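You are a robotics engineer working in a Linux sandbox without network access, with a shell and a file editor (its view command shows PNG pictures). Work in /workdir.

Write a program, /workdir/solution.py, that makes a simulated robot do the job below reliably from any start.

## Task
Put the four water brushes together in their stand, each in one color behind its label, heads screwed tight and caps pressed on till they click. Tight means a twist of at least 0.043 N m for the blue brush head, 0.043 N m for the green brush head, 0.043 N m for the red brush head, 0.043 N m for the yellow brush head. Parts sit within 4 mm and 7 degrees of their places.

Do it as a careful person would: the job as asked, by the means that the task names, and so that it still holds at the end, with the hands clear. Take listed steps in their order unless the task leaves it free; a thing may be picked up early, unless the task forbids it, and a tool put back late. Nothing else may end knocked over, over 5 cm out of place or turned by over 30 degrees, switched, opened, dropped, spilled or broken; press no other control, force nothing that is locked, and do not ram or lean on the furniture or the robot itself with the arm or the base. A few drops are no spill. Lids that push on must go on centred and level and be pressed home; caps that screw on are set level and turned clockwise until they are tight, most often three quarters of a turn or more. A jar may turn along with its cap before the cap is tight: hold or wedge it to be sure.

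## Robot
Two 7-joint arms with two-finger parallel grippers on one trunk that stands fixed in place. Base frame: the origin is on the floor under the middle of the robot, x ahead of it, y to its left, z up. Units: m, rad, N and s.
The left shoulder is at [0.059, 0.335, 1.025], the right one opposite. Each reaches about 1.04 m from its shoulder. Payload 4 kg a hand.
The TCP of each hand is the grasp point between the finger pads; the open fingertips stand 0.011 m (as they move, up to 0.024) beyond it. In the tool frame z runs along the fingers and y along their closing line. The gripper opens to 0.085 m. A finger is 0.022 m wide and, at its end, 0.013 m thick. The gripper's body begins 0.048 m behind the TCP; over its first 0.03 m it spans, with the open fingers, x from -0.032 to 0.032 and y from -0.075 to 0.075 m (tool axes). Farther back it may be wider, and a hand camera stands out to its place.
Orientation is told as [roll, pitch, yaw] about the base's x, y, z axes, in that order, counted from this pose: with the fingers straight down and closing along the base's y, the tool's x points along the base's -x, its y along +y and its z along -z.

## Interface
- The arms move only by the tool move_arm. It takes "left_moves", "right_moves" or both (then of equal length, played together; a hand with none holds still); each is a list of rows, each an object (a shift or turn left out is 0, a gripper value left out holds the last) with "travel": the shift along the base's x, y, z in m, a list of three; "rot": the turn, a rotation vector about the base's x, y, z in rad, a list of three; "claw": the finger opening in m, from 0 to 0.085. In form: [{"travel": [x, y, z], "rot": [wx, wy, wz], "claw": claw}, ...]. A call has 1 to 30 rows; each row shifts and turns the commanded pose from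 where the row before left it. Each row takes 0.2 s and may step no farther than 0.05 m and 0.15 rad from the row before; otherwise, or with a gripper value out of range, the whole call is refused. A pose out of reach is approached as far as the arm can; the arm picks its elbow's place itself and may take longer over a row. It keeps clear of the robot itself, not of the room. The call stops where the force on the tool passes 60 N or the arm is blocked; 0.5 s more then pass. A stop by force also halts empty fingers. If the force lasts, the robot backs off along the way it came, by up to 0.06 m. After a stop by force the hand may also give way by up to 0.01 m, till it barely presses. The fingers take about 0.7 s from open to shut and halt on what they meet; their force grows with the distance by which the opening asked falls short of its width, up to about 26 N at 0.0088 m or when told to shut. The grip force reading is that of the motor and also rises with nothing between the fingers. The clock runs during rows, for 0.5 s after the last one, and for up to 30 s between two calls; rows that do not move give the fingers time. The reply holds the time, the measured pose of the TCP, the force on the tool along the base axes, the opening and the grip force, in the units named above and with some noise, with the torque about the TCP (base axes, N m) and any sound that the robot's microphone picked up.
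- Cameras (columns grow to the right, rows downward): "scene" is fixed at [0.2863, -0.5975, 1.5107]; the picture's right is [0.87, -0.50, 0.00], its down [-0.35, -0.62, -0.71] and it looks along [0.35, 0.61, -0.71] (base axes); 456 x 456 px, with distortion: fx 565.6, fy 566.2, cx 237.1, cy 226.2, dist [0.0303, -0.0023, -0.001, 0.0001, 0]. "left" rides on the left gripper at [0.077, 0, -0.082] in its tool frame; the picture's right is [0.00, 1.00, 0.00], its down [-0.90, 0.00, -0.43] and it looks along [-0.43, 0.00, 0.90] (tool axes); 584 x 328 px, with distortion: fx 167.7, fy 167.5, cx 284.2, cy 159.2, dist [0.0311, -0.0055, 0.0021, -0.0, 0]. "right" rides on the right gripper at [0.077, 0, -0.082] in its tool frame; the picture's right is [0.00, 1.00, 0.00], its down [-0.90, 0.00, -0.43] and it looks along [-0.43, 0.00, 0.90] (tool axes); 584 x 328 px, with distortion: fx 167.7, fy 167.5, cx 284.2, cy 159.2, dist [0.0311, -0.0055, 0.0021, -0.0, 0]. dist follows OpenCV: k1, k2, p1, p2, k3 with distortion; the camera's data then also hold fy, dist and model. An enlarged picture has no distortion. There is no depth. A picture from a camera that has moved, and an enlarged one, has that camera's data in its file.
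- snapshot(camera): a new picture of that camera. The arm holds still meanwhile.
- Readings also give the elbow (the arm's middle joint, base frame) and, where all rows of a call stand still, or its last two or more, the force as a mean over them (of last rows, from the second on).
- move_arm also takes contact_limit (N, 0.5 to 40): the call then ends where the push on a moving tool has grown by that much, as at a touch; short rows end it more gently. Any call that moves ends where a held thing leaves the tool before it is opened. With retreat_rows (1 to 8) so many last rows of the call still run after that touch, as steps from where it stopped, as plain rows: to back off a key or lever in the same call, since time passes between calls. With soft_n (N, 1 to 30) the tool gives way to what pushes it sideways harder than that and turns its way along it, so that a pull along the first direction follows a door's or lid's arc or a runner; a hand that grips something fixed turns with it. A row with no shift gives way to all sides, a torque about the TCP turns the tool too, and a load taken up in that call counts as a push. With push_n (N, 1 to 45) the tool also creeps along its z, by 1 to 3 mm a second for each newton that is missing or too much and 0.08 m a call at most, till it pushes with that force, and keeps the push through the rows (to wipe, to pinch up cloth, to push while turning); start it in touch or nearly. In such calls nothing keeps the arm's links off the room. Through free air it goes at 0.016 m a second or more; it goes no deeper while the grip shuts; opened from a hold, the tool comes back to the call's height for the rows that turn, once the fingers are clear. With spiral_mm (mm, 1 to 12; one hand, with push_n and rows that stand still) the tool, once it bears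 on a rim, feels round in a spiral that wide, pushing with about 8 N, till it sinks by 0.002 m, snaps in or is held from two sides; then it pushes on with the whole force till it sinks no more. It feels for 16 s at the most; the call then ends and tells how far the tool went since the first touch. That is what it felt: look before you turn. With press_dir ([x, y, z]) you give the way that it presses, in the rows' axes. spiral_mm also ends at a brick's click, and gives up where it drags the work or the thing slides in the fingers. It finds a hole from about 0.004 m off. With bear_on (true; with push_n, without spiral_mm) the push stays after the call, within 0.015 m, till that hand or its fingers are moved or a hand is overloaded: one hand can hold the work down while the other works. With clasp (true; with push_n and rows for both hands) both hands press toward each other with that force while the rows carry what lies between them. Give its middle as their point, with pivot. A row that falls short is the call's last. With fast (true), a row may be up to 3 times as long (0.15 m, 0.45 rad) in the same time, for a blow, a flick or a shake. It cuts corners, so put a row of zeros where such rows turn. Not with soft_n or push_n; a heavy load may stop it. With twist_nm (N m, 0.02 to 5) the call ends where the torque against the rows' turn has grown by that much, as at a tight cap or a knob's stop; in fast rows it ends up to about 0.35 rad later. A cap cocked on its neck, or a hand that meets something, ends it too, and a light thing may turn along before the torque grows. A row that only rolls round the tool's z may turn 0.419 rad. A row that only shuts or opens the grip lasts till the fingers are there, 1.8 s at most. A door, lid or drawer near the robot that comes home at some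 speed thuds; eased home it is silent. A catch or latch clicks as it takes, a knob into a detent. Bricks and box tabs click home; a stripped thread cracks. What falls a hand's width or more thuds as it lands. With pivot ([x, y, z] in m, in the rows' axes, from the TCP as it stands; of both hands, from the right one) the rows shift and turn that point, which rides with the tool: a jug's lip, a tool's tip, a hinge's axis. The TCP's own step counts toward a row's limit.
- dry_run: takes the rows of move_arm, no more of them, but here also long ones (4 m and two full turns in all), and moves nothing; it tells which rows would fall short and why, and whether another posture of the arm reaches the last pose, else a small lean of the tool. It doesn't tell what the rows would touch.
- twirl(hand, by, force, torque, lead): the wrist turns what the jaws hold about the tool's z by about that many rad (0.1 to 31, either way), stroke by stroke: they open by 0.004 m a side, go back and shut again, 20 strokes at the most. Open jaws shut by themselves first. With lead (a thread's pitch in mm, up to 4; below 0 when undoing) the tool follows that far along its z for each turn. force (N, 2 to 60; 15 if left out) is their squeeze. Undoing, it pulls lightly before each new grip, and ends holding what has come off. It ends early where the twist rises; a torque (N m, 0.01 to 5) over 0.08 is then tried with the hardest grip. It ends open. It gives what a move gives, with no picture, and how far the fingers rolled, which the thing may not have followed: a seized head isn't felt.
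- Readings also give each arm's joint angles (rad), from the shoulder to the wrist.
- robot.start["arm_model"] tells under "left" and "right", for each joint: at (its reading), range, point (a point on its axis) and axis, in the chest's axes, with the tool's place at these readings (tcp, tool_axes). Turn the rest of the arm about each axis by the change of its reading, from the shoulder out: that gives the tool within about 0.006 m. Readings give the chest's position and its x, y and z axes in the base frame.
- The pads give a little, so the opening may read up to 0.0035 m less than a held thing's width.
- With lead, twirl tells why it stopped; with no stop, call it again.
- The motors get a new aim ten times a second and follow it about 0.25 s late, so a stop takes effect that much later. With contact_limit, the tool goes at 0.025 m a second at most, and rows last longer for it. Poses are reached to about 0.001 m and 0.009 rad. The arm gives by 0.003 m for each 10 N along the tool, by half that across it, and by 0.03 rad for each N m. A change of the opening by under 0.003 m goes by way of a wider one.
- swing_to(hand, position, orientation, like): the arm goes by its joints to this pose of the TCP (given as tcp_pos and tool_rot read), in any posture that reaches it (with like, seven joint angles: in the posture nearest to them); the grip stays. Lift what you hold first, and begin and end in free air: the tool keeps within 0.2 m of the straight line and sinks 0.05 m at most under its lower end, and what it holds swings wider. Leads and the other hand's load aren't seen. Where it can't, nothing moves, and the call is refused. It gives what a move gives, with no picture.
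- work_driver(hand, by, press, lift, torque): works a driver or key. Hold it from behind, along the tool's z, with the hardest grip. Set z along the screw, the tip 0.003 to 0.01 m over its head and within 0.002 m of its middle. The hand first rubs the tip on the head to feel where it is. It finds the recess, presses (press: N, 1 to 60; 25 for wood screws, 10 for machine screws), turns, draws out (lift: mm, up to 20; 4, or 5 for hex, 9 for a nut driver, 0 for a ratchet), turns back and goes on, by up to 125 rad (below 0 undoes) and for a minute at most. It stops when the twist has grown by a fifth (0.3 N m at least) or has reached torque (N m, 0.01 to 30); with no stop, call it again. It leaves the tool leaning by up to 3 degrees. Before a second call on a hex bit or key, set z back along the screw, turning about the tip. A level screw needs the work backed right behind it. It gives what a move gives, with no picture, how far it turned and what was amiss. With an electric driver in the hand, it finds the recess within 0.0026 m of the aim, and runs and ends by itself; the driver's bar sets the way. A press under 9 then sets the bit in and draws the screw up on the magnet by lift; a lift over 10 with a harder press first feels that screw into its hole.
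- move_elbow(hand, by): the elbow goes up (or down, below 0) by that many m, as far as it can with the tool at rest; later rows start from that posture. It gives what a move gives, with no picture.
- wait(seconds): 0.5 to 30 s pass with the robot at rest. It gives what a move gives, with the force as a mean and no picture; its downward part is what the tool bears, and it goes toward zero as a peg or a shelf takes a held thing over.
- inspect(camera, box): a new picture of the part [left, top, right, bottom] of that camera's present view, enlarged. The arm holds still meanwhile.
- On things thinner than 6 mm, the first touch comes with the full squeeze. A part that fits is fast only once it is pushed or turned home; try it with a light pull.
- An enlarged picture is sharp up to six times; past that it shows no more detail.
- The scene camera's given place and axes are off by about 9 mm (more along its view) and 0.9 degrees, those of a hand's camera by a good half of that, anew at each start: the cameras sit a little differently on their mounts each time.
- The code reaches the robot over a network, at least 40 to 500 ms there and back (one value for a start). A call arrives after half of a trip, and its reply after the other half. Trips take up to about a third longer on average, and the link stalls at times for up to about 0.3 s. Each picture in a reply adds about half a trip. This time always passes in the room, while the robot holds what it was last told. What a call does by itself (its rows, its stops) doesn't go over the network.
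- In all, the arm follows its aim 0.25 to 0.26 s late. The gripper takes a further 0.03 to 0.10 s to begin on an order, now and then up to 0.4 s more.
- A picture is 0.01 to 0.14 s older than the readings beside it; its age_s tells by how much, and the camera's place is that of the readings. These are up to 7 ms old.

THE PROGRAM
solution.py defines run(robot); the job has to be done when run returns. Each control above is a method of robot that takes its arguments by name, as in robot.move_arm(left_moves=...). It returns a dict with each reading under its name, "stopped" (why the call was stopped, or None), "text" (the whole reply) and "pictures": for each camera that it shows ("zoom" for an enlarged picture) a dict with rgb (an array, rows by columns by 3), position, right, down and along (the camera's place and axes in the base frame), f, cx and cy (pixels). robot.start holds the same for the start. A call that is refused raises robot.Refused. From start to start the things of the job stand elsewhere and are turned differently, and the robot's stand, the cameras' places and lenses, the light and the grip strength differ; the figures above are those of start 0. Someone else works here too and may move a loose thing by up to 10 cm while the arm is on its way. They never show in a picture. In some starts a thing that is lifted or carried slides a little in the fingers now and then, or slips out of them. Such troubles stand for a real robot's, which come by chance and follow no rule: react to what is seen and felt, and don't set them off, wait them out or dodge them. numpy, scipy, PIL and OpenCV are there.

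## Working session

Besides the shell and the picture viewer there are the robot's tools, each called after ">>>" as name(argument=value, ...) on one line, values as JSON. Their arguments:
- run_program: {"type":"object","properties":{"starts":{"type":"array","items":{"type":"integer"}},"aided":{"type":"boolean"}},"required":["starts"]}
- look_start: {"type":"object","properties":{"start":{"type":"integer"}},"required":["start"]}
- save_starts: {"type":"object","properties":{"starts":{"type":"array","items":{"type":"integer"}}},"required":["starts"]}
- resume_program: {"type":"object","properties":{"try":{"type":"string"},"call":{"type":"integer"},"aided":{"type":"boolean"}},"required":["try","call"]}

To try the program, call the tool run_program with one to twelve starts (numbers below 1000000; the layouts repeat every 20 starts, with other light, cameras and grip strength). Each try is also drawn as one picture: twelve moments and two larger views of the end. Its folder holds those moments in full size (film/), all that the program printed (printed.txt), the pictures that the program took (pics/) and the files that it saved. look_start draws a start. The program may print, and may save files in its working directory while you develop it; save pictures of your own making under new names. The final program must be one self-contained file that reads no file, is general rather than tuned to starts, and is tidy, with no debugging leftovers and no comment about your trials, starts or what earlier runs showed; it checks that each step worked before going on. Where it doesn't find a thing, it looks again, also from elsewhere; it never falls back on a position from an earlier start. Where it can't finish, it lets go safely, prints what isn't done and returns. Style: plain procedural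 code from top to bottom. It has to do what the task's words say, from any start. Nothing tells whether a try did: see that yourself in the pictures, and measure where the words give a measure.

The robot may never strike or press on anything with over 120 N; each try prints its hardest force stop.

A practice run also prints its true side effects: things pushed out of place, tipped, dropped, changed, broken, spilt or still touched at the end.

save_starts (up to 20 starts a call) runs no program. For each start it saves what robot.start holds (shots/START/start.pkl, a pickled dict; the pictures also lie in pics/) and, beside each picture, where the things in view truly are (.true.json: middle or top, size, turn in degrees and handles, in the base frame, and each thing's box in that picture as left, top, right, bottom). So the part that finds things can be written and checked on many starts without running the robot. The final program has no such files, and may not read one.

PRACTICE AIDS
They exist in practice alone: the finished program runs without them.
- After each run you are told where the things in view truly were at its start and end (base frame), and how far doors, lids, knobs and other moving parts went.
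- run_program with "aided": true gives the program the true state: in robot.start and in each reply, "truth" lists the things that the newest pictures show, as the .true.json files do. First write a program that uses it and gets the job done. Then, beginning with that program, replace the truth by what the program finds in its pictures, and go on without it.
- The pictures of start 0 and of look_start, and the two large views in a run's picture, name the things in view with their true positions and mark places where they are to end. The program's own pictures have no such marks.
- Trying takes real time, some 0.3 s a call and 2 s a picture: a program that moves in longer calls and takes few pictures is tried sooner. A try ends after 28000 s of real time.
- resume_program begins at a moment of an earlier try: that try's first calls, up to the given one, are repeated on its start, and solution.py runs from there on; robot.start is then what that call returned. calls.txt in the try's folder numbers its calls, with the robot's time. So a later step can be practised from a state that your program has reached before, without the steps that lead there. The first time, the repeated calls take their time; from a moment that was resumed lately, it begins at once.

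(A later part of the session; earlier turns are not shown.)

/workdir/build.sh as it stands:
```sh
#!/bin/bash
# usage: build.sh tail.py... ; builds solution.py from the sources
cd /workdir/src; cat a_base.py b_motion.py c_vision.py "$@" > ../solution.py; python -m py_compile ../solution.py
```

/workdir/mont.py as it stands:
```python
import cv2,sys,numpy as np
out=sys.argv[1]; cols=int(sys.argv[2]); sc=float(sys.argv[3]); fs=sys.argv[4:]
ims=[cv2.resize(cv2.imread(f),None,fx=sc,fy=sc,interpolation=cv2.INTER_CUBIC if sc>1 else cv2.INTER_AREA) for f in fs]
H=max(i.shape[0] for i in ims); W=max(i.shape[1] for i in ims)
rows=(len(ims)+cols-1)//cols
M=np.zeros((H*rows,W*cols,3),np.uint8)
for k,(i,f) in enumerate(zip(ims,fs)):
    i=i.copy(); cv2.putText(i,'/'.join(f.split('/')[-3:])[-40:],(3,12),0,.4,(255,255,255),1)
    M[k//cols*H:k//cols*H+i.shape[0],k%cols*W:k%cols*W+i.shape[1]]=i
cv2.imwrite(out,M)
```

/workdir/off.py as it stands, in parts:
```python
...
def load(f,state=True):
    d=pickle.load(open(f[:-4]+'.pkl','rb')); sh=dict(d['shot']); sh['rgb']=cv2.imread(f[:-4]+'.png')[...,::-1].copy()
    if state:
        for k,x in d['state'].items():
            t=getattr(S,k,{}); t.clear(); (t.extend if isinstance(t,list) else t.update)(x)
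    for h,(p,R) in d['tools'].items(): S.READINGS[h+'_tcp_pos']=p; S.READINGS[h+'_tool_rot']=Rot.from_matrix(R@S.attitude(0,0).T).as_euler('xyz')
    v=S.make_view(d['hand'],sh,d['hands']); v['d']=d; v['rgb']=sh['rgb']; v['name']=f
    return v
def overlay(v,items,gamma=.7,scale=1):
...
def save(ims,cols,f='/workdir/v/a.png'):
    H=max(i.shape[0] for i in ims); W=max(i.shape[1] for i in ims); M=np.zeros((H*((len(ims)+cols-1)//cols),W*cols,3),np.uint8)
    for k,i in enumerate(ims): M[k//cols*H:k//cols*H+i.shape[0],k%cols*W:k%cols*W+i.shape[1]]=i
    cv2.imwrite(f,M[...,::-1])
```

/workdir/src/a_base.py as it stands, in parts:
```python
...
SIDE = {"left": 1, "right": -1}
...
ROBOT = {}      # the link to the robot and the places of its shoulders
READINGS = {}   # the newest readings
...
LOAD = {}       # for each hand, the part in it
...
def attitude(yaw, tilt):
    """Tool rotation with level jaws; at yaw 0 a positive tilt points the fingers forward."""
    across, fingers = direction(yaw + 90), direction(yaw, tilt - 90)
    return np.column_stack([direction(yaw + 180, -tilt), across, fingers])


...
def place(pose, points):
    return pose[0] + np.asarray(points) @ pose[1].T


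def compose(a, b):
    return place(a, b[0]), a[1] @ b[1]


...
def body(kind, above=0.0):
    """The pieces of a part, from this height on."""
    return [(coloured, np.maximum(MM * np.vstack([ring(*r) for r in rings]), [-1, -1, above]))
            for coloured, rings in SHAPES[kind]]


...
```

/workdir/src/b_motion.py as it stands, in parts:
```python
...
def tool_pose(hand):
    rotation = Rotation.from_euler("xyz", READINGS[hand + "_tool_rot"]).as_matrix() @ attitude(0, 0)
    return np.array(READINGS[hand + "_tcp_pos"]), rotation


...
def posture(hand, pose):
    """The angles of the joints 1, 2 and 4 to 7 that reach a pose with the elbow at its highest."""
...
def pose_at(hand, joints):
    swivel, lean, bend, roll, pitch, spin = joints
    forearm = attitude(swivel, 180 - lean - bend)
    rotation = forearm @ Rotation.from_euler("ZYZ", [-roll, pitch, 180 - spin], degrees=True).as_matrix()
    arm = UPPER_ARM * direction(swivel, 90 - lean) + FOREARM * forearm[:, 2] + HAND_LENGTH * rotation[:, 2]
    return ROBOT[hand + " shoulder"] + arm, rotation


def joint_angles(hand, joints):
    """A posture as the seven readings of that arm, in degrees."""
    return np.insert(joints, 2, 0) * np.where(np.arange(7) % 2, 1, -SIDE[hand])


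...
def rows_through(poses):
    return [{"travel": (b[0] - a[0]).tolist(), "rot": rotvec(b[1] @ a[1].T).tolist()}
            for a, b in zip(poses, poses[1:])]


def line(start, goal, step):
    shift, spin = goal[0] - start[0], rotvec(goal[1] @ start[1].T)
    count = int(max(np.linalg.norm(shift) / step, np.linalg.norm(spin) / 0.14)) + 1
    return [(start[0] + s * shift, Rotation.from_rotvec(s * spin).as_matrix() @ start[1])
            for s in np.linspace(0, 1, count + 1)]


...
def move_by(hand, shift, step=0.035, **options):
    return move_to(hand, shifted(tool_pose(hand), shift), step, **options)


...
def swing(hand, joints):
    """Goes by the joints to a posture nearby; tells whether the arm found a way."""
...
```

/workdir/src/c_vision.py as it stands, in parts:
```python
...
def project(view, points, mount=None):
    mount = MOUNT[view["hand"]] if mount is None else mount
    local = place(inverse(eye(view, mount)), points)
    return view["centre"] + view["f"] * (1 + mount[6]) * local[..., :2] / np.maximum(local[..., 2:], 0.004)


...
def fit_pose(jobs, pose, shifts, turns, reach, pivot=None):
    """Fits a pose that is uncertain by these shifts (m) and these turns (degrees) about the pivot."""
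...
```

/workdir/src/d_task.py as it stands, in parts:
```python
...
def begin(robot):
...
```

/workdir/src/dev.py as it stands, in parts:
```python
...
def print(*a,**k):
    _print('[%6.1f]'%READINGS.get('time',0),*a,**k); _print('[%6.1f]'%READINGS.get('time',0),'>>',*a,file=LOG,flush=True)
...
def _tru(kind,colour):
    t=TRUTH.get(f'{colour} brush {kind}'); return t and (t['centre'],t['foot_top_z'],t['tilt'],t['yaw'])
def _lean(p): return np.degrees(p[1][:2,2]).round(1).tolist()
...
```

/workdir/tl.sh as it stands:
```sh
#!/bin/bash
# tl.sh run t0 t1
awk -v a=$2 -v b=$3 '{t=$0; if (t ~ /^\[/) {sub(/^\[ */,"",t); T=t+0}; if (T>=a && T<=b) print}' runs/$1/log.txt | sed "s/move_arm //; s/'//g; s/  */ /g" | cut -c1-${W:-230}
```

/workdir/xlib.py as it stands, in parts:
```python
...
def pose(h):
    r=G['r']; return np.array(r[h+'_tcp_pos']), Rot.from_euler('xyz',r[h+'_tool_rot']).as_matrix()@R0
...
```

```bash
cd /workdir && cat > src/z_test.py <<'E'


def run(robot):
    begin(robot) if "arm_model" in robot.start else None
    ROBOT["link"]=robot; READINGS.update(robot.start)
    for h in SIDE:
        ROBOT[h+" shoulder"]=np.array([0.059,0.335*SIDE[h],1.025]); LOAD[h]=None
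    goal=np.array([-26,35,106,-147,18,-25.])
    print(joint_angles("left",goal), pose_at("left",goal))
    now=posture("left",tool_pose("left")); print(now)
    print("direct",swing("left",goal))
    r=robot.dry_run(left_moves=rows_through(line(tool_pose("left"),pose_at("left",goal),0.035))); print(r["text"][:700])
    for s in (0.3,0.6,0.8,0.9,1):
        print(s,swing("left",now+s*(goal-now)),np.degrees(READINGS["left_joint angles"]).round(),READINGS["left_tcp_pos"])
    print("back",swing("left",now))
    print("again",swing("left",goal))
    print("back",swing("left",now))
    move_by("right",np.array([0,-0.1,0.05]))
    print("watcher away",swing("left",goal))
E
./build.sh z_test.py
```

```text
(no output)
```

>>> resume_program(try="015_start11", call=92, aided=true)

```text
start 11: the program crashed; ended at 181 s after 0 calls; force stops 0; side effects: brushes barrel blue is still touched; picture: runs/016_start11/film.png
truly, at the start (base frame, m): water brush stand middle [0.683, -0.002, 0.781], turned -103.0 degrees; blue brush barrel middle [0.688, 0.257, 0.782], turned 0.0 degrees; green brush barrel middle [0.58, 0.257, 0.782], turned 0.0 degrees; red brush barrel middle [0.741, 0.368, 0.782], turned 0.0 degrees; yellow brush barrel middle [0.633, 0.367, 0.782], turned 0.0 degrees; blue brush head middle [0.628, -0.27, 0.792], turned -90.0 degrees; blue brush cap middle [0.718, -0.39, 0.789], turned -90.0 degrees; green brush head middle [0.628, -0.39, 0.793], turned -90.0 degrees; green brush cap middle [0.677, -0.251, 0.775], turned 65.0 degrees; red brush head middle [0.61, -0.212, 0.795], turned -21.0 degrees; red brush cap middle [0.718, -0.33, 0.789], turned -90.0 degrees; yellow brush head middle [0.628, -0.33, 0.794], turned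 -90.0 degrees; yellow brush cap middle [0.715, -0.229, 0.789], turned -73.0 degrees; brush barrel board middle [0.661, 0.306, 0.768], turned -90.0 degrees; brush head board middle [0.678, -0.3, 0.771], turned -90.0 degrees
truly, at the end (base frame, m): water brush stand middle [0.683, -0.002, 0.781], turned -103.0 degrees; blue brush barrel middle [0.857, 0.283, 1.083], turned -87.0 degrees; green brush barrel middle [0.58, 0.257, 0.782], turned 0.0 degrees; red brush barrel middle [0.741, 0.368, 0.782], turned 0.0 degrees; yellow brush barrel middle [0.633, 0.367, 0.782], turned 0.0 degrees; blue brush head middle [0.628, -0.27, 0.792], turned -90.0 degrees; blue brush cap middle [0.718, -0.39, 0.789], turned -90.0 degrees; green brush head middle [0.628, -0.39, 0.793], turned -90.0 degrees; green brush cap middle [0.677, -0.251, 0.775], turned 65.0 degrees; red brush head middle [0.61, -0.212, 0.795], turned -21.0 degrees; red brush cap middle [0.718, -0.33, 0.789], turned -90.0 degrees; yellow brush head middle [0.628, -0.33, 0.794], turned -90.0 degrees; yellow brush cap middle [0.715, -0.229, 0.789], turned -73.0 degrees; water brush leaflet middle [0.922, 0.0, 0.895], turned -90.0 degrees; brush head board middle [0.678, -0.3, 0.771], turned -90.0 degrees; brush barrel board middle [0.661, 0.306, 0.768], turned -90.0 degrees
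truly, parts that move: watercolour set lid turns from 0 (shut) to 184 (open) degrees: -0 at the start, -0 to -0 on the way, -0 at the end
Traceback (most recent call last):
  File "solution.py", line 743, in run
    begin(robot) if "arm_model" in robot.start else None
    ^^^^^
NameError: name 'begin' is not defined
```

```bash
cd /workdir && sed -i '/begin(robot) if/d' src/z_test.py && ./build.sh z_test.py
```

```text
(no output)
```

>>> resume_program(try="015_start11", call=92, aided=true)

```text
start 11: the program ran to its end; ended at 193 s after 12 calls; force stops 0; side effects: brushes barrel blue is still touched; picture: runs/017_start11/film.png
truly, at the start (base frame, m): water brush stand middle [0.683, -0.002, 0.781], turned -103.0 degrees; blue brush barrel middle [0.688, 0.257, 0.782], turned 0.0 degrees; green brush barrel middle [0.58, 0.257, 0.782], turned 0.0 degrees; red brush barrel middle [0.741, 0.368, 0.782], turned 0.0 degrees; yellow brush barrel middle [0.633, 0.367, 0.782], turned 0.0 degrees; blue brush head middle [0.628, -0.27, 0.792], turned -90.0 degrees; blue brush cap middle [0.718, -0.39, 0.789], turned -90.0 degrees; green brush head middle [0.628, -0.39, 0.793], turned -90.0 degrees; green brush cap middle [0.677, -0.251, 0.775], turned 65.0 degrees; red brush head middle [0.61, -0.212, 0.795], turned -21.0 degrees; red brush cap middle [0.718, -0.33, 0.789], turned -90.0 degrees; yellow brush head middle [0.628, -0.33, 0.794], turned -90.0 degrees; yellow brush cap middle [0.715, -0.229, 0.789], turned -73.0 degrees; brush barrel board middle [0.661, 0.306, 0.768], turned -90.0 degrees; brush head board middle [0.678, -0.3, 0.771], turned -90.0 degrees
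truly, at the end (base frame, m): water brush stand middle [0.683, -0.002, 0.781], turned -103.0 degrees; blue brush barrel middle [0.71, 0.078, 0.933], turned 77.0 degrees; green brush barrel middle [0.58, 0.257, 0.782], turned 0.0 degrees; red brush barrel middle [0.741, 0.368, 0.782], turned 0.0 degrees; yellow brush barrel middle [0.633, 0.367, 0.782], turned 0.0 degrees; blue brush head middle [0.628, -0.27, 0.792], turned -90.0 degrees; blue brush cap middle [0.718, -0.39, 0.789], turned -90.0 degrees; green brush head middle [0.628, -0.39, 0.793], turned -90.0 degrees; green brush cap middle [0.677, -0.251, 0.775], turned 65.0 degrees; red brush head middle [0.61, -0.212, 0.795], turned -21.0 degrees; red brush cap middle [0.718, -0.33, 0.789], turned -90.0 degrees; yellow brush head middle [0.628, -0.33, 0.794], turned -90.0 degrees; yellow brush cap middle [0.715, -0.229, 0.789], turned -73.0 degrees; water brush leaflet middle [0.922, 0.0, 0.895], turned -90.0 degrees; brush head board middle [0.678, -0.3, 0.771], turned -90.0 degrees; brush barrel board middle [0.661, 0.306, 0.768], turned -90.0 degrees
[ 26.  35.  -0. 106. 147.  18.  25.] (array([0.69906687, 0.08077362, 0.94716622]), array([[-0.55771747,  0.24596873,  0.79274876],
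       [ 0.1440521 ,  0.96927315, -0.19939548],
       [-0.81743514,  0.00299078, -0.57601288]]))
[-24.23727921  48.86027276  68.18689321 -89.54418846  59.30680831
  43.1765748 ]
direct False
every row is in reach
0.3 True [ 25.  44.   1.  81. 108.  46. -24.] [0.846, 0.2104, 1.0821]
0.6 True [ 25.  40.  -0.  91. 125.  34.  -3.] [0.8131, 0.1394, 1.0412]
0.8 True [ 25.  37.   0.  99. 137.  26.  10.] [0.7651, 0.1021, 0.9985]
0.9 True [ 25.  36.  -1. 103. 142.  23.  18.] [0.7342, 0.0894, 0.9735]
1 True [ 24.  35.  -1. 107. 148.  18.  25.] [0.6988, 0.0809, 0.9475]
back False
again True
back False
watcher away True
```

```bash
cd /workdir && W=260 ./tl.sh 015_start1 525 548; grep "fit_stand" runs/015_start0/log.txt | cut -c1-150 | head -24; python mont.py v/a.png 3 1 shots/1/pics/000_scene.png shots/4/pics/000_scene.png shots/0/pics/000_scene.png shots/7/pics/000_scene.png shots/11/pics/000_scene.png shots/14/pics/000_scene.png
```

```text
[ 530.9] 284 swing_to [travel, swing] left 0 {} p [0.584 0.1808 0.9539] yaw 30 tilt 20 F [0.3, 0.3, 0.0] M [0.01, 0.02, -0.03] w 0.0329 j [0.4, 0.5, -0.0, 1.6, 0.4, 0.9, 2.0] 
[ 532.0] 285 wait [survey, picture] left 0 {seconds: 0.5} p [0.5842 0.1813 0.954 ] yaw 30 tilt 20 F [0.3, 0.3, -0.2] M [-0.01, -0.06, 0.0] w 0.0329 j [0.4, 0.5, -0.0, 1.6, 0.4, 0.9, 2.0] 
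[ 532.0] 286 inspect [survey, picture] left {camera: left, box: [146, 0, 469, 181]} 
[ 532.0] VIEW v050_survey_left skew [-0.4, 0.3, 0.8]
[ 532.0] # spot_parts (1.0s) 
[ 536.5] 287 swing_to [travel, swing] right 0 {} p [ 0.3937 -0.1557 0.9259] yaw -120 tilt -40 F [-0.4, 0.0, 0.2] M [0.01, 0.04, -0.01] w 0.0331 j [-0.0, 0.2, -0.0, 2.4, -1.4, 0.6, 2.3] 
[ 537.6] 288 wait [survey, picture] right 0 {seconds: 0.5} p [ 0.3942 -0.156 0.9257] yaw -120 tilt -40 F [-0.5, -0.4, -0.3] M [0.0, 0.04, -0.02] w 0.0331 j [-0.0, 0.2, -0.0, 2.4, -1.4, 0.6, 2.3] 
[ 537.6] 289 inspect [survey, picture] right {camera: right, box: [198, 43, 484, 204]} 
[ 537.6] VIEW v051_survey_right skew [-0.5, -0.8, 0.4]
[ 537.6] # spot_parts (0.0s) 
[ 540.3] 290 swing_to [travel, swing] right 0 {} p [ 0.5597 -0.3615 0.94 ] yaw -126 tilt -45 F [-0.4, 0.3, -0.4] M [0.01, -0.04, -0.01] w 0.0331 j [-0.5, 0.5, 0.0, 1.9, -1.1, 0.9, 2.2] 
[ 542.6] 291 swing_to [travel, swing] right 0 {} p [ 0.5003 -0.6598 0.8955] yaw -134 tilt -41 F [0.5, -0.3, -0.1] M [-0.03, 0.02, 0.01] w 0.0331 j [-1.0, 0.8, -0.0, 1.4, -0.7, 1.2, 2.1] STOP stopped (right hand): the arm was blocked (forearm on something outsi
[ 542.6] >> blue head: stopped (right hand): the arm was blocked (forearm on something outside); the commanded pose is now the measured one
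[ 542.6] === MOUNT head blue 2
[ 544.1] 292 [look, travel] right 2 {} p [ 0.5011 -0.6589 0.9324] yaw -134 tilt -40 F [-1.6, 0.0, 0.3] M [-0.04, -0.01, 0.01] w 0.0331 j [-1.0, 0.8, -0.0, 1.3, -0.7, 1.3, 2.1] [the right forearm leant on something, up to 22 N, stops so far: 1]
[ 547.0] 293 swing_to [travel, swing] right 0 {} p [ 0.5072 -0.5103 0.8602] yaw -101 tilt -2 F [0.0, 1.0, -1.1] M [0.01, 0.01, 0.0] w 0.0331 j [-0.4, 0.7, -0.0, 1.5, -0.0, 1.1, 1.8] [the right forearm leant on something, up to 16 N, stops so far: 1]
[ 110.1]    # fit_stand (0.2s) (True, [0.91], [628.1, 60.7, 802.1], 106.98, [0.628, 0.061, 0.781], 107.0)
[ 163.1]    # fit_stand (0.2s) (True, [0.86, 0.91], [627.3, 61.1, 802.1], 106.71, [0.628, 0.061, 0.781], 107.0)
[ 181.3]    # fit_stand (0.1s) (True, [0.92], [627.5, 61.5, 802.1], 106.75, [0.629, 0.061, 0.781], 107.0)
[ 187.6]    # fit_stand (0.2s) (True, [0.92], [628.4, 60.7, 802.1], 106.68, [0.629, 0.061, 0.781], 107.0)
[ 242.0]    # fit_stand (0.3s) (True, [0.88, 0.93], [628.0, 61.3, 802.1], 106.65, [0.629, 0.061, 0.781], 107.0)
[ 259.8]    # fit_stand (0.2s) (True, [0.92], [627.8, 61.4, 802.1], 106.77, [0.629, 0.061, 0.781], 107.0)
[ 273.7]    # fit_stand (0.3s) (True, [0.91], [628.2, 61.6, 802.1], 106.64, [0.629, 0.061, 0.781], 107.0)
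[ 322.3]    # fit_stand (0.3s) (True, [0.91, 0.89], [628.0, 61.5, 802.1], 106.64, [0.629, 0.061, 0.781], 107.0)
[ 353.9]    # fit_stand (0.2s) (True, [0.9], [625.7, 60.2, 802.1], 105.61, [0.627, 0.06, 0.781], 106.0)
[ 359.7]    # fit_stand (0.2s) (True, [0.92], [626.1, 60.0, 802.1], 105.59, [0.627, 0.06, 0.781], 106.0)
[ 407.7]    # fit_stand (0.3s) (True, [0.91, 0.87], [625.8, 60.1, 802.1], 105.66, [0.627, 0.06, 0.781], 106.0)
[ 438.1]    # fit_stand (0.2s) (True, [0.89], [623.4, 59.6, 802.1], 104.41, [0.624, 0.059, 0.781], 104.0)
[ 461.0]    # fit_stand (0.2s) (True, [0.9], [623.9, 59.3, 802.1], 104.49, [0.624, 0.059, 0.781], 104.0)
[ 500.0]    # fit_stand (0.3s) (True, [0.9, 0.73], [624.0, 59.3, 802.1], 104.38, [0.624, 0.059, 0.781], 104.0)
[ 630.6]    # fit_stand (0.5s) (True, [0.83], [624.6, 58.8, 802.1], 104.29, [0.624, 0.059, 0.781], 104.0)
[ 641.8]    # fit_stand (0.7s) (True, [0.89], [624.1, 59.4, 802.1], 104.44, [0.624, 0.059, 0.781], 104.0)
[ 682.3]    # fit_stand (0.8s) (True, [0.89, 0.82], [624.1, 59.4, 802.1], 104.4, [0.624, 0.059, 0.781], 104.0)
[ 801.7]    # fit_stand (0.2s) (True, [0.83], [624.1, 59.6, 802.1], 104.27, [0.624, 0.059, 0.781], 104.0)
[ 811.4]    # fit_stand (0.3s) (True, [0.89], [624.1, 59.5, 802.1], 104.45, [0.624, 0.059, 0.781], 104.0)
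[ 844.7]    # fit_stand (0.4s) (True, [0.87, 0.76], [623.9, 59.3, 802.1], 104.57, [0.624, 0.059, 0.781], 104.0)
[ 964.4]    # fit_stand (0.3s) (True, [0.85], [623.5, 59.0, 802.1], 104.28, [0.624, 0.059, 0.781], 104.0)
[ 977.8]    # fit_stand (0.3s) (True, [0.88], [624.1, 59.4, 802.1], 104.41, [0.624, 0.059, 0.781], 104.0)
[1020.6]    # fit_stand (0.5s) (True, [0.88, 0.81], [624.1, 59.4, 802.1], 104.4, [0.624, 0.059, 0.781], 104.0)
[1116.0]    # fit_stand (0.3s) (True, [0.85], [624.1, 59.1, 802.1], 104.26, [0.624, 0.059, 0.781], 104.0)
```

View /workdir/v/a.png

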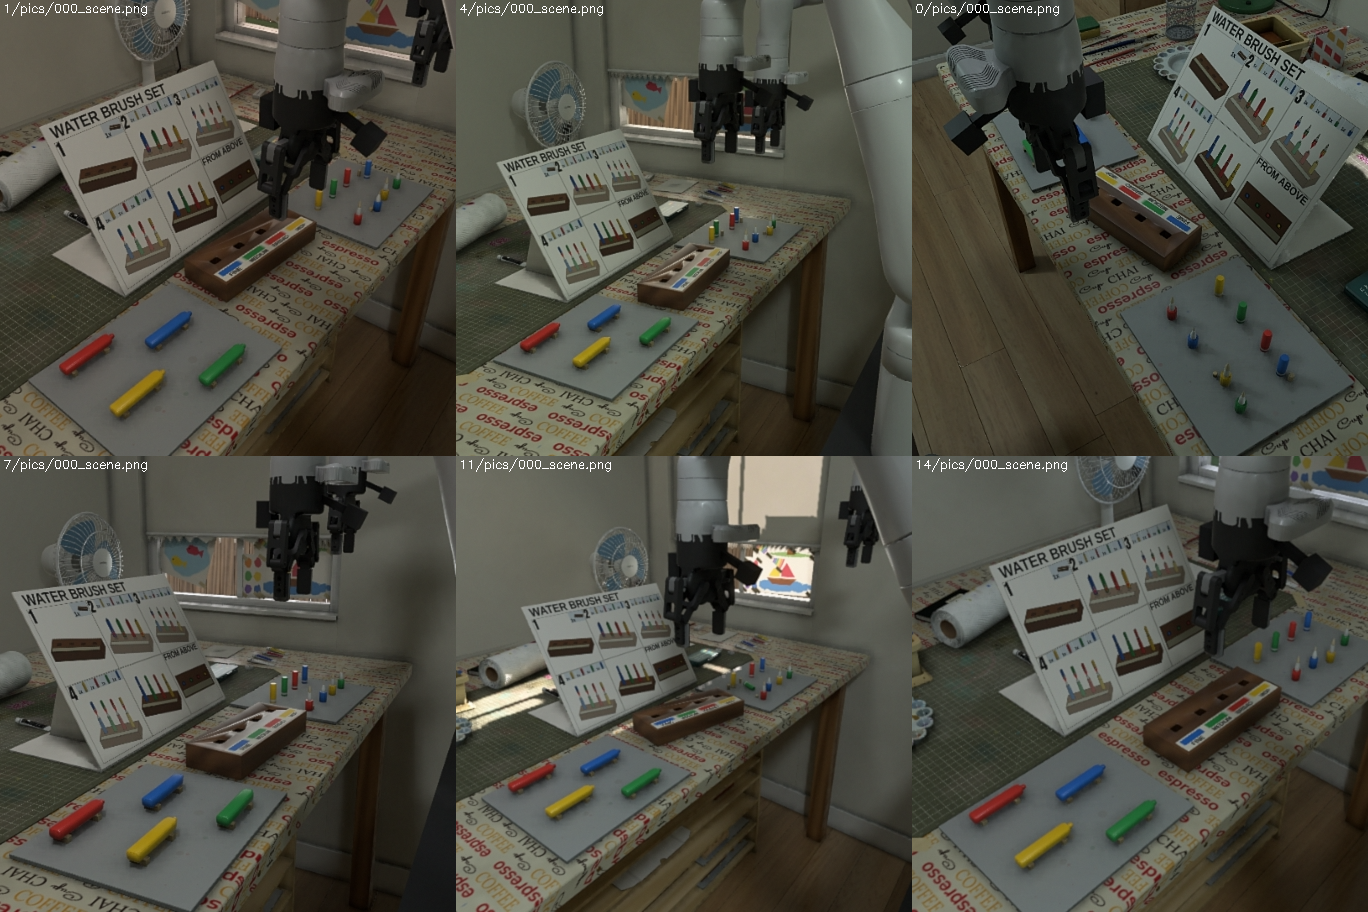

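```bash
cd /workdir && cat > e.py <<'E'
from off import *
import re
for s in (0,1,4,5,7,11):
    st=pickle.load(open(f'shots/{s}/start.pkl','rb'))
    for h in S.SIDE: S.ROBOT[h+' shoulder']=st['chest position']+st['arm_model'][h]['point'][1]@np.array(st['chest axes'])
    carry=None; P={}; out=[]
    for l in open(f'runs/015_start{s}/log.txt'):
        m=re.search(r"\] (\d+) (\w+) \[(.*?)\] (left|right) .* p \[(.*?)\] yaw (\S+) tilt (\S+)",l)
        if 'fit_stand' in l: sx=float(re.search(r"\], \[(\S+),",l)[1])/1000
        if 'MOUNT' in l: what=l.split()[-3]
        if m:
            h=m[4]; pose=(np.array(m[5].split(),float),S.attitude(float(m[6]),float(m[7])))
            if "'mount', 'fetch'" in m[3]: carry=(h,[pose[0]])
            elif carry and h==carry[0] and m[2]=='swing_to':
                carry[1].extend(S.pose_at(h,j)[0] for j in np.linspace(S.posture(h,P[h]),S.posture(h,pose),12))
            P[h]=pose
        if 'measure_grip' in l and carry:
            A=np.array(carry[1]); out.append('%s z%.0f x%.0f..%.0f'%(what[0],1000*(A[:,2].max()-.76),1000*(A[:,0].min()-sx),1000*(A[:,0].max()-sx))); carry=None
    print(s,' | '.join(out))
E
./build.sh d_task.py; python e.py; for s in 0 1 4 5 7; do echo == $s; grep -h "# aim\|# enter\|spiral_mm\|=== MOUNT barrel\|# press" runs/015_start$s/log.txt | awk '/MOUNT head/{exit} {print}' | head -22 | sed 's/  */ /g' | cut -c1-140; done
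```

```text
0 b z157 x-43..5 | b z162 x-27..80 | b z161 x-89..-0 | b z146 x7..51 | h z162 x-37..21 | h z166 x-48..2 | h z161 x-46..24 | h z160 x-46..15
1 b z179 x-24..87 | b z190 x-130..37 | b z194 x-8..86 | b z189 x-71..41 | h z167 x-111..27 | h z162 x-102..23 | h z160 x-102..5 | h z160 x-104..-0 | c z220 x-33..55 | c z215 x-13..25 | c z213 x-12..19 | c z212 x-13..-0
4 b z210 x-9..86 | b z155 x-72..21 | b z207 x-3..104 | b z191 x-17..51 | h z165 x-41..32 | h z162 x-42..40 | h z159 x-39..9 | h z160 x-53..14 | c z215 x0..95 | c z215 x5..64 | c z212 x9..58
5 b z177 x-22..63 | b z147 x-101..5 | b z174 x1..80 | b z190 x-46..43 | h z177 x-58..-2 | h z179 x-69..13 | h z163 x-54..12 | h z160 x-63..24 | c z218 x-21..56 | c z216 x-3..36 | c z216 x11..39 | c z215 x22..27
7 b z188 x1..85 | b z151 x-87..24 | b z211 x-41..102 | b z190 x-35..46 | h z164 x-37..42 | h z160 x-43..50 | h z159 x-29..6 | h z158 x-39..9 | c z213 x13..102 | c z213 x9..66 | c z212 x5..62 | c z213 x1..55
11 
== 0
[ 95.5] === MOUNT barrel yellow 0
[ 169.6] # aim (0.7s) ('mouth', [594.7, 145.3, 802.1], 'bottom-mouth', [0.1, 0.1, 1.8], 'yaws', 377, 377)
[ 175.1] 80 move_arm ['enter', 'press'] left 2 {'push_n': 8, 'spiral_mm': 3} p [0.5847 0.1414 0.8338] yaw 17 tilt 47 F [-0.8, 0.6, -0.5] M [
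[ 175.1] # press (0.0s) [-0.1, -0.5, 0.9]
[ 175.1] # enter (0.0s) [-0.1, -0.5, -29.6]
[ 177.2] # press (0.0s) [0.0, -0.7, 0.9]
[ 181.3] === MOUNT barrel red 0
[ 251.4] # aim (0.7s) ('mouth', [612.7, 88.0, 802.1], 'bottom-mouth', [0.4, 0.0, 1.4], 'yaws', 557, 557)
[ 253.6] # enter (0.0s) [-0.6, -0.1, -25.0]
[ 255.7] # press (0.0s) [-0.4, -0.3, 0.7]
[ 259.8] === MOUNT barrel green 0
[ 327.1] # aim (0.8s) ('mouth', [629.8, 30.7, 802.1], 'bottom-mouth', [-0.0, -0.2, 2.3], 'yaws', 377, 377)
[ 347.7] 163 move_arm ['enter', 'press'] left 2 {'push_n': 8, 'spiral_mm': 3} p [0.6155 0.0252 0.8338] yaw 17 tilt 48 F [-0.1, 1.5, 7.8] M [
[ 347.7] # press (0.0s) [-3.3, -2.0, 0.9]
[ 347.7] # enter (0.0s) [-3.3, -2.0, -29.6]
[ 349.8] # press (0.0s) [-3.3, -2.1, 0.9]
[ 353.9] === MOUNT barrel blue 0
[ 411.5] # aim (0.8s) ('mouth', [643.4, -28.5, 802.1], 'bottom-mouth', [-0.2, 0.0, 2.1], 'yaws', 376, 376)
[ 431.8] 196 move_arm ['enter', 'press'] left 2 {'push_n': 8, 'spiral_mm': 3} p [ 0.6285 -0.0335 0.8342] yaw 14 tilt 47 F [-5.2, 6.9, 10.1] 
[ 431.8] # press (0.0s) [-4.0, -1.4, 0.7]
[ 431.8] # enter (0.0s) [-4.0, -1.4, -29.8]
[ 433.9] # press (0.0s) [-3.9, -1.4, 0.9]
== 1
[ 92.9] === MOUNT barrel blue 0
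[ 185.2] # aim (0.8s) ('mouth', [639.8, 27.8, 802.0], 'bottom-mouth', [-0.3, 0.6, 1.6], 'yaws', 355, 355)
[ 187.2] # enter (0.0s) [0.2, 0.0, -25.2]
[ 189.3] # press (0.0s) [0.4, -0.5, 1.2]
[ 193.1] === MOUNT barrel green 0
[ 237.4] # aim (0.7s) ('mouth', [634.2, -32.4, 802.0], 'bottom-mouth', [-0.1, -0.3, 2.5], 'yaws', 175, 175)
[ 239.4] # enter (0.0s) [0.0, -0.1, -24.5]
[ 241.5] # press (0.0s) [0.1, -0.2, 1.2]
[ 246.1] === MOUNT barrel green 1
[ 275.4] # press (0.0s) [0.6, 0.0, 1.5]
[ 278.7] === MOUNT barrel red 0
[ 330.0] # aim (0.7s) ('mouth', [629.0, -92.0, 802.0], 'bottom-mouth', [-0.9, 0.7, 1.9], 'yaws', 175, 175)
[ 332.0] # enter (0.0s) [0.2, -0.2, -23.5]
[ 334.1] # press (0.0s) [0.4, 0.0, 1.0]
[ 338.3] === MOUNT barrel red 1
[ 368.9] # press (0.0s) [-0.1, -0.6, 0.5]
[ 372.7] === MOUNT barrel yellow 0
[ 423.6] # aim (0.9s) ('mouth', [624.9, -151.3, 802.0], 'bottom-mouth', [0.2, -0.3, 2.0], 'yaws', 175, 175)
[ 425.7] # enter (0.0s) [-0.3, -0.6, -24.5]
[ 427.7] # press (0.0s) [0.4, -1.0, 1.4]
[ 611.6] # aim (1.8s) ('mouth', [640.2, 27.4, 862.1], 'bottom-mouth', [0.1, -0.1, 2.8], 'yaws', 305, 115)
[ 613.3] # press (0.0s) [1.4, 0.1, 6.7]
== 4
[ 107.6] === MOUNT barrel blue 0
[ 182.6] # aim (0.8s) ('mouth', [569.7, 101.3, 802.1], 'bottom-mouth', [0.0, -0.2, 1.2], 'yaws', 363, 363)
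[ 187.9] 84 move_arm ['enter', 'press'] left 2 {'push_n': 8, 'spiral_mm': 3} p [0.5576 0.1009 0.8346] yaw 4 tilt 47 F [0.8, 0.1, 0.5] M [-0.
[ 187.9] # press (0.0s) [-0.6, 0.3, 0.8]
[ 187.9] # enter (0.0s) [-0.6, 0.3, -29.7]
[ 190.0] # press (0.0s) [-0.3, 0.3, 0.7]
[ 194.0] === MOUNT barrel green 0
[ 248.4] # aim (0.7s) ('mouth', [572.8, 42.1, 802.1], 'bottom-mouth', [-0.2, -0.1, 2.7], 'yaws', 363, 363)
[ 250.5] # enter (0.0s) [0.3, 0.7, -23.9]
[ 252.6] # press (0.0s) [0.8, 0.6, 0.9]
[ 256.6] === MOUNT barrel red 0
[ 325.3] # aim (0.8s) ('mouth', [576.8, -18.0, 802.1], 'bottom-mouth', [0.2, 0.3, 1.9], 'yaws', 363, 363)
[ 327.4] # enter (0.0s) [0.0, -0.0, -25.3]
[ 329.5] # press (0.0s) [0.3, 0.0, 0.8]
[ 333.9] === MOUNT barrel yellow 0
[ 385.6] # aim (1.0s) ('mouth', [580.8, -77.3, 802.1], 'bottom-mouth', [-0.4, -0.4, 3.1], 'yaws', 183, 183)
[ 387.6] # enter (0.0s) [-0.2, -0.3, -25.1]
[ 389.7] # press (0.0s) [0.7, -0.7, 1.6]
[ 392.6] === MOUNT barrel yellow 1
[ 422.4] # press (0.0s) [0.2, -0.7, 0.9]
[ 505.0] # aim (1.4s) ('mouth', [568.8, 101.4, 862.1], 'bottom-mouth', [-0.9, -0.5, 2.5], 'yaws', 314, 124)
[ 506.7] # press (0.0s) [-0.7, -0.9, 6.5]
== 5
[ 94.7] === MOUNT barrel blue 0
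[ 174.2] # aim (0.8s) ('mouth', [680.2, 84.6, 802.2], 'bottom-mouth', [-0.1, 0.6, 2.3], 'yaws', 371, 371)
[ 176.4] # enter (0.0s) [0.9, 0.9, -23.8]
[ 178.6] # press (0.0s) [0.8, 0.5, 0.8]
[ 183.0] === MOUNT barrel blue 1
[ 210.3] # press (0.0s) [1.9, -0.4, -0.4]
[ 214.7] === MOUNT barrel blue 2
[ 244.3] # press (0.0s) [2.1, -1.2, 0.2]
[ 248.7] === MOUNT barrel green 0
[ 320.9] # aim (0.7s) ('mouth', [691.8, 26.0, 802.2], 'bottom-mouth', [0.4, -0.1, 1.1], 'yaws', 371, 371)
[ 323.2] # enter (0.0s) [0.2, -0.1, -24.7]
[ 325.4] # press (0.0s) [0.7, -0.4, 1.0]
[ 329.8] === MOUNT barrel red 0
[ 392.0] # aim (0.7s) ('mouth', [704.0, -33.7, 802.2], 'bottom-mouth', [1.0, -0.7, 3.5], 'yaws', 191, 191)
[ 397.7] 206 move_arm ['enter', 'press'] left 2 {'push_n': 8, 'spiral_mm': 3} p [ 0.6917 -0.0358 0.8323] yaw -168 tilt -56 F [0.0, 0.1, 0.3]
[ 397.7] # press (0.0s) [0.4, 0.4, 0.8]
[ 397.7] # enter (0.0s) [0.4, 0.4, -29.7]
[ 399.9] # press (0.0s) [0.6, 0.3, 0.7]
[ 404.3] === MOUNT barrel red 1
[ 440.0] # press (0.0s) [1.7, -0.0, -0.1]
[ 444.4] === MOUNT barrel yellow 0
[ 513.8] # aim (0.9s) ('mouth', [715.8, -92.4, 802.2], 'bottom-mouth', [-0.8, 0.5, 1.2], 'yaws', 191, 191)
== 7
[ 130.8] === MOUNT barrel blue 0
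[ 206.2] # aim (1.9s) ('mouth', [478.4, 50.3, 802.2], 'bottom-mouth', [-0.3, -0.2, 1.9], 'yaws', 356, 356)
[ 208.2] # enter (0.0s) [0.8, -0.3, -23.6]
[ 210.2] # press (0.0s) [0.8, -0.3, 0.4]
[ 214.7] === MOUNT barrel green 0
[ 275.3] # aim (0.7s) ('mouth', [474.6, -9.6, 802.2], 'bottom-mouth', [-0.4, -0.6, 2.1], 'yaws', 356, 356)
[ 277.3] # enter (0.0s) [0.3, -0.3, -24.6]
[ 279.3] # press (0.0s) [0.7, -0.3, 0.8]
[ 283.1] === MOUNT barrel red 0
[ 385.2] # aim (0.9s) ('mouth', [470.8, -69.3, 802.2], 'bottom-mouth', [-0.9, 0.5, 2.4], 'yaws', 176, 176)
[ 387.3] # enter (0.0s) [0.3, 0.6, -24.8]
[ 389.3] # press (0.0s) [0.5, -0.4, 0.9]
[ 393.2] === MOUNT barrel yellow 0
[ 449.9] # aim (1.1s) ('mouth', [466.7, -128.6, 802.2], 'bottom-mouth', [-0.0, -0.1, 2.4], 'yaws', 176, 176)
[ 451.9] # enter (0.0s) [0.4, -0.1, -25.0]
[ 453.9] # press (0.0s) [0.7, -0.1, 1.6]
[ 456.6] === MOUNT barrel yellow 1
[ 486.9] # press (0.0s) [0.8, -0.0, 0.2]
[ 556.5] # aim (1.3s) ('mouth', [479.5, 50.5, 861.9], 'bottom-mouth', [0.3, -0.0, 1.9], 'yaws', -44, -234)
[ 558.1] # press (0.0s) [1.0, -0.1, 6.0]
[ 558.1] # enter (0.0s) [0.5, 0.1, -2.2]
[ 725.4] # aim (2.9s) ('mouth', [475.4, -9.7, 861.8], 'bottom-mouth', [-0.3, -0.0, 2.1], 'yaws', -54, -244)
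```

```bash
cd /workdir && W=420 ./tl.sh 015_start0 168 178 | sed 's/ j \[[^]]*\]//'; W=420 ./tl.sh 015_start0 322 352| sed 's/ j \[[^]]*\]//'; W=420 ./tl.sh 015_start0 410 436| sed 's/ j \[[^]]*\]//';  W=420 ./tl.sh 015_start4 182 190| sed 's/ j \[[^]]*\]//';  W=420 ./tl.sh 015_start5 391 400| sed 's/ j \[[^]]*\]//'; grep -h "=== OK barrel\|=== OK cap" runs/015_start0/log.txt
```

```text
[ 168.7] 77 [aim, settle] left 1 {} p [0.5847 0.1425 0.8649] yaw 17 tilt 47 F [0.4, -0.2, 0.0] M [0.01, 0.01, 0.01] w 0.0182 
[ 169.6] 78 [aim, settle] left 1 {} p [0.5849 0.1423 0.8652] yaw 17 tilt 47 F [-0.8, 0.2, -0.6] M [0.02, -0.03, -0.02] w 0.0182 
[ 169.6] # aim (0.7s) (mouth, [594.7, 145.3, 802.1], bottom-mouth, [0.1, 0.1, 1.8], yaws, 377, 377)
[ 170.8] 79 [mount, enter] left 7 {contact_limit: 4} p [0.5853 0.1415 0.8618] yaw 17 tilt 47 F [-0.1, 0.6, -0.1] M [0.02, 0.06, 0.0] w 0.0182 STOP stopped in row 3 (left hand): the force on the tool changed by as much as was asked; the commanded pose now lies on the rows line, as far along as th 
[ 175.1] 80 [enter, press] left 2 {push_n: 8, spiral_mm: 3} p [0.5847 0.1414 0.8338] yaw 17 tilt 47 F [-0.8, 0.6, -0.5] M [0.0, 0.05, 0.0] w 0.0182 STOP stopped in row 2 (left hand): it sank and bears again, or is held from two sides; the commanded pose is now the measured one [the left tool went since the first touch: [-0.0002, 0.0005, -0.0273]]
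[ 175.1] # press (0.0s) [-0.1, -0.5, 0.9]
[ 175.1] # enter (0.0s) [-0.1, -0.5, -29.6]
[ 177.2] 81 [press_home, press] left 7 {push_n: 5} p [0.5847 0.1413 0.8338] yaw 17 tilt 47 F [-0.9, -0.2, 3.2] M [-0.01, -0.02, -0.01] w 0.0182 
[ 177.2] # press (0.0s) [0.0, -0.7, 0.9]
[ 322.3] 156 wait [watch_picture, picture] left 0 {seconds: 0.5} p [0.6191 0.0274 0.8782] yaw 16 tilt 47 F [0.9, 0.5, 0.0] M [-0.02, 0.01, 0.0] w 0.0179 
[ 322.3] 157 inspect [watch_picture, picture] right {camera: right, box: [250, 51, 443, 159]} 
[ 322.3] VIEW v029_aim_right skew [-1.0, -0.3, 0.1]
[ 322.3] # fit_stand (0.3s) (True, [0.91, 0.89], [628.0, 61.5, 802.1], 106.64, [0.629, 0.061, 0.781], 107.0)
[ 322.3] # measure_grip barrel green shift [0.3, 0.3, -1.1] turn 0.2 score 0.82 bottom [629.3, 30.7, 816.8] true ([0.63, 0.031, 0.861], [0.816, 0.906], 0, 106.0)
[ 324.3] 158 [mount, aim] left 2 {contact_limit: 4} p [0.6195 0.0274 0.8666] yaw 17 tilt 47 F [-0.5, -0.1, -1.2] M [-0.01, 0.0, 0.0] w 0.0179 
[ 325.2] 159 [aim, settle] left 1 {} p [0.6193 0.0278 0.865 ] yaw 17 tilt 47 F [0.1, 0.3, -0.4] M [0.0, 0.01, -0.02] w 0.0179 
[ 326.1] 160 [aim, settle] left 1 {} p [0.6193 0.0279 0.8651] yaw 17 tilt 47 F [0.4, 0.0, 0.2] M [-0.03, 0.02, 0.04] w 0.0179 
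[ 327.1] 161 [aim, settle] left 1 {} p [0.6197 0.027 0.8658] yaw 17 tilt 47 F [-0.3, 0.1, -0.2] M [0.02, -0.02, -0.04] w 0.0179 
[ 327.1] # aim (0.8s) (mouth, [629.8, 30.7, 802.1], bottom-mouth, [-0.0, -0.2, 2.3], yaws, 377, 377)
[ 328.6] 162 [mount, enter] left 7 {contact_limit: 4} p [0.6198 0.0264 0.8609] yaw 17 tilt 47 F [-1.2, -0.7, 0.2] M [-0.02, 0.02, 0.01] w 0.0179 STOP stopped in row 4 (left hand): the force on the tool changed by as much as was asked; the commanded pose now lies on the rows line, as far along as th 
[ 347.7] 163 [enter, press] left 2 {push_n: 8, spiral_mm: 3} p [0.6155 0.0252 0.8338] yaw 17 tilt 48 F [-0.1, 1.5, 7.8] M [0.08, -0.06, 0.05] w 0.0179 [the left tool went since the first touch: [-0.0037, -0.0015, -0.0004]]
[ 347.7] # press (0.0s) [-3.3, -2.0, 0.9]
[ 347.7] # enter (0.0s) [-3.3, -2.0, -29.6]
[ 349.8] 164 [press_home, press] left 7 {push_n: 5} p [0.6156 0.0253 0.8338] yaw 16 tilt 48 F [-0.5, 1.3, 6.1] M [0.11, -0.11, 0.02] w 0.0179 
[ 349.8] # press (0.0s) [-3.3, -2.1, 0.9]
[ 351.4] 165 [let_go, set_opening] left 1 {} p [0.6156 0.0254 0.8338] yaw 16 tilt 48 F [0.2, 0.4, 0.6] M [0.02, 0.01, -0.02] w 0.0329 
[ 410.6] 193 [aim, settle] left 1 {} p [ 0.6324 -0.0315 0.8671] yaw 16 tilt 47 F [-1.1, -0.8, 0.9] M [0.0, 0.01, -0.03] w 0.0181 
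[ 411.5] 194 [aim, settle] left 1 {} p [ 0.6323 -0.0317 0.8661] yaw 16 tilt 47 F [-0.5, 0.0, -0.4] M [-0.02, -0.04, 0.04] w 0.0181 
[ 411.5] # aim (0.8s) (mouth, [643.4, -28.5, 802.1], bottom-mouth, [-0.2, 0.0, 2.1], yaws, 376, 376)
[ 412.9] 195 [mount, enter] left 7 {contact_limit: 4} p [ 0.6324 -0.0319 0.8611] yaw 16 tilt 47 F [0.2, -0.4, 0.6] M [-0.02, 0.03, 0.01] w 0.0181 STOP stopped in row 3 (left hand): the force on the tool changed by as much as was asked; the commanded pose now lies on the rows line, as far along as th 
[ 431.8] 196 [enter, press] left 2 {push_n: 8, spiral_mm: 3} p [ 0.6285 -0.0335 0.8342] yaw 14 tilt 47 F [-5.2, 6.9, 10.1] M [0.18, 0.15, 0.08] w 0.0181 [the left tool went since the first touch: [-0.0041, -0.0014, -0.0001]]
[ 431.8] # press (0.0s) [-4.0, -1.4, 0.7]
[ 431.8] # enter (0.0s) [-4.0, -1.4, -29.8]
[ 433.9] 197 [press_home, press] left 7 {push_n: 5} p [ 0.6288 -0.0337 0.8344] yaw 15 tilt 47 F [-2.2, 5.0, 4.5] M [0.16, 0.01, 0.04] w 0.0181 
[ 433.9] # press (0.0s) [-3.9, -1.4, 0.9]
[ 435.5] 198 [let_go, set_opening] left 1 {} p [ 0.6285 -0.0336 0.8343] yaw 15 tilt 47 F [0.1, 0.3, 0.5] M [-0.01, 0.02, -0.01] w 0.0328 
[ 182.6] 82 [aim, settle] left 1 {} p [0.5587 0.1005 0.8656] yaw 3 tilt 47 F [0.1, 0.4, 0.0] M [-0.01, 0.01, 0.01] w 0.0183 
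[ 182.6] # aim (0.8s) (mouth, [569.7, 101.3, 802.1], bottom-mouth, [0.0, -0.2, 1.2], yaws, 363, 363)
[ 183.9] 83 [mount, enter] left 7 {contact_limit: 4} p [0.5584 0.101 0.8614] yaw 3 tilt 47 F [0.2, -0.3, -0.5] M [0.03, 0.04, 0.0] w 0.0183 STOP stopped in row 3 (left hand): the force on the tool changed by as much as was asked; the commanded pose now lies on the rows line, as far along as th 
[ 187.9] 84 [enter, press] left 2 {push_n: 8, spiral_mm: 3} p [0.5576 0.1009 0.8346] yaw 4 tilt 47 F [0.8, 0.1, 0.5] M [-0.01, 0.02, 0.0] w 0.0183 STOP stopped in row 2 (left hand): it sank and bears again, or is held from two sides; the commanded pose is now the measured one [the left tool went since the first touch: [-0.0011, 0.0003, -0.0267]]
[ 187.9] # press (0.0s) [-0.6, 0.3, 0.8]
[ 187.9] # enter (0.0s) [-0.6, 0.3, -29.7]
[ 190.0] 85 [press_home, press] left 7 {push_n: 5} p [0.5578 0.1009 0.8345] yaw 4 tilt 48 F [-0.7, 0.8, 3.9] M [0.01, 0.01, 0.04] w 0.0183 
[ 190.0] # press (0.0s) [-0.3, 0.3, 0.7]
[ 392.0] 204 [aim, settle] left 1 {} p [ 0.6928 -0.0367 0.8656] yaw -169 tilt -55 F [-0.6, 0.2, -0.5] M [-0.01, -0.01, -0.02] w 0.0182 
[ 392.0] # aim (0.7s) (mouth, [704.0, -33.7, 802.2], bottom-mouth, [1.0, -0.7, 3.5], yaws, 191, 191)
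[ 393.5] 205 [mount, enter] left 7 {contact_limit: 4} p [ 0.6928 -0.0357 0.8587] yaw -169 tilt -55 F [0.2, 0.1, 0.0] M [0.02, 0.03, -0.01] w 0.0182 STOP stopped in row 4 (left hand): the force on the tool changed by as much as was asked; the commanded pose now lies on the rows line, as far along as th 
[ 397.7] 206 [enter, press] left 2 {push_n: 8, spiral_mm: 3} p [ 0.6917 -0.0358 0.8323] yaw -168 tilt -56 F [0.0, 0.1, 0.3] M [0.04, 0.02, -0.03] w 0.0182 STOP stopped in row 2 (left hand): it sank and bears again, or is held from two sides; the commanded pose is now the measured one [the left tool went since the first touch: [-0.0012, 0.0002, -0.0267]]
[ 397.7] # press (0.0s) [0.4, 0.4, 0.8]
[ 397.7] # enter (0.0s) [0.4, 0.4, -29.7]
[ 399.9] 207 [press_home, press] left 7 {push_n: 5} p [ 0.6919 -0.0359 0.8322] yaw -168 tilt -56 F [-2.2, 0.4, 4.4] M [0.08, 0.02, 0.02] w 0.0182 
[ 399.9] # press (0.0s) [0.6, 0.3, 0.7]
[ 181.3] === OK barrel yellow ([0.595, 0.145, 0.817], [0.772, 0.862], 0, 107.0)
[ 259.8] === OK barrel red ([0.613, 0.088, 0.817], [0.772, 0.862], 0, 106.0)
[ 353.9] === OK barrel green ([0.627, 0.028, 0.817], [0.772, 0.862], 0, 106.0)
[ 438.1] === OK barrel blue ([0.639, -0.03, 0.817], [0.772, 0.862], 0, 105.0)
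```

```bash
cd /workdir && cat > e.py <<'E'
from off import *
ims=[]
for f in ['runs/015_start4/v069_aim_left.png','runs/015_start4/v064_aim_left.png','runs/015_start5/'+[x for x in sorted(os.listdir('runs/015_start5')) if 'aim_left.png' in x][-2],'runs/015_start7/'+[x for x in sorted(os.listdir('runs/015_start7')) if 'aim_left.png' in x][-1]]:
    v=load(f); part=S.LOAD['right']; tool=S.tool_pose('right'); pose=S.compose(tool,part['grip'])
    p=S.project(v,S.place(pose,.008*S.UP)); x,y=p.round().astype(int); pieces=S.body('cap')
    new=S.fit_pose([(v,part['colour'],pieces)],pose,(tool[1]*[3,.2,3]).T*S.MM,6*tool[1][:,1],5*S.MM,S.place(tool,.015*S.UP))
    t=v['d']['truth'][part['colour']+' brush cap']; print(pose[0],new[0],t['centre'],t['foot_top_z'])
    y=min(y,328-25)
    ims.append(overlay(v,[(pieces,pose,(255,255,0)),(pieces,new,(0,255,255))],scale=6)[6*(y-25):6*(y+25),6*(x-35):6*(x+35)])
    ims.append(cv2.resize((255*v['paint'][part['colour']][y-25:y+25,x-35:x+35,None].repeat(3,2)).astype(np.uint8),None,fx=6,fy=6))
save(ims,4)
E
python e.py; python mont.py v/b.png 3 1 runs/015_start0/v057_find_part_right.png runs/015_start0/v013_survey_right.png runs/015_start1/v013_survey_right.png runs/015_start4/v013_survey_right.png runs/015_start5/v013_survey_right.png runs/015_start11/v013_survey_right.png; grep -A9 "v013_survey" runs/015_start0/log.txt | cut -c1-170
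```

```text
[ 0.577 -0.018  0.92 ] [ 0.577 -0.018  0.919] [0.577, -0.018, 0.941] [0.92, 0.962]
[0.573 0.042 0.921] [0.571 0.04  0.92 ] [0.572, 0.042, 0.942] [0.921, 0.963]
[ 0.705 -0.033  0.922] [ 0.704 -0.035  0.921] [0.704, -0.034, 0.943] [0.922, 0.964]
[ 0.467 -0.13   0.922] [ 0.466 -0.131  0.922] [0.466, -0.13, 0.944] [0.923, 0.965]
[  95.5]    VIEW v013_survey_right skew [-1.1, 0.2, 0.1]
[  95.5]    # spot_parts (5.1s) 
        cap green mid [675.8, -219.5, 780.6] axis [0.0, 0.0, 1.0] floor 0.0 score 0.63 true ([0.668, -0.22, 0.789], [0.768, 0.81], 0, -90.0)
        cap yellow mid [695.7, -149.4, 766.3] axis [0.93, 0.37, 0.0] floor 0.0 score 0.66 true ([0.668, -0.16, 0.789], [0.768, 0.81], 0, -90.0)
        head yellow mid [588.4, -298.3, 786.6] axis [0.0, 0.0, 1.0] floor 0.0 score 0.69 true ([0.584, -0.296, 0.794], [0.768, 0.821], 0, -77.0)
        cap red mid [668.0, -280.2, 788.6] axis [0.0, 0.0, 1.0] floor 8.0 score 0.69 true ([0.668, -0.28, 0.789], [0.768, 0.81], 0, -90.0)
        head green mid [582.3, -343.9, 786.6] axis [0.0, 0.0, 1.0] floor 0.0 score 0.76 true ([0.578, -0.34, 0.793], [0.768, 0.819], 0, -90.0)
        head red mid [582.0, -157.3, 786.6] axis [0.0, 0.0, 1.0] floor 0.0 score 0.74 true ([0.578, -0.16, 0.795], [0.768, 0.822], 0, -90.0)
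        cap blue mid [663.1, -324.3, 788.6] axis [0.0, 0.0, 1.0] floor 8.0 score 0.79 true ([0.663, -0.324, 0.789], [0.768, 0.81], 0, 8.0)
        head blue mid [582.0, -219.5, 786.6] axis [0.0, 0.0, 1.0] floor 0.0 score 0.81 true ([0.578, -0.22, 0.792], [0.768, 0.816], 0, -90.0)
```

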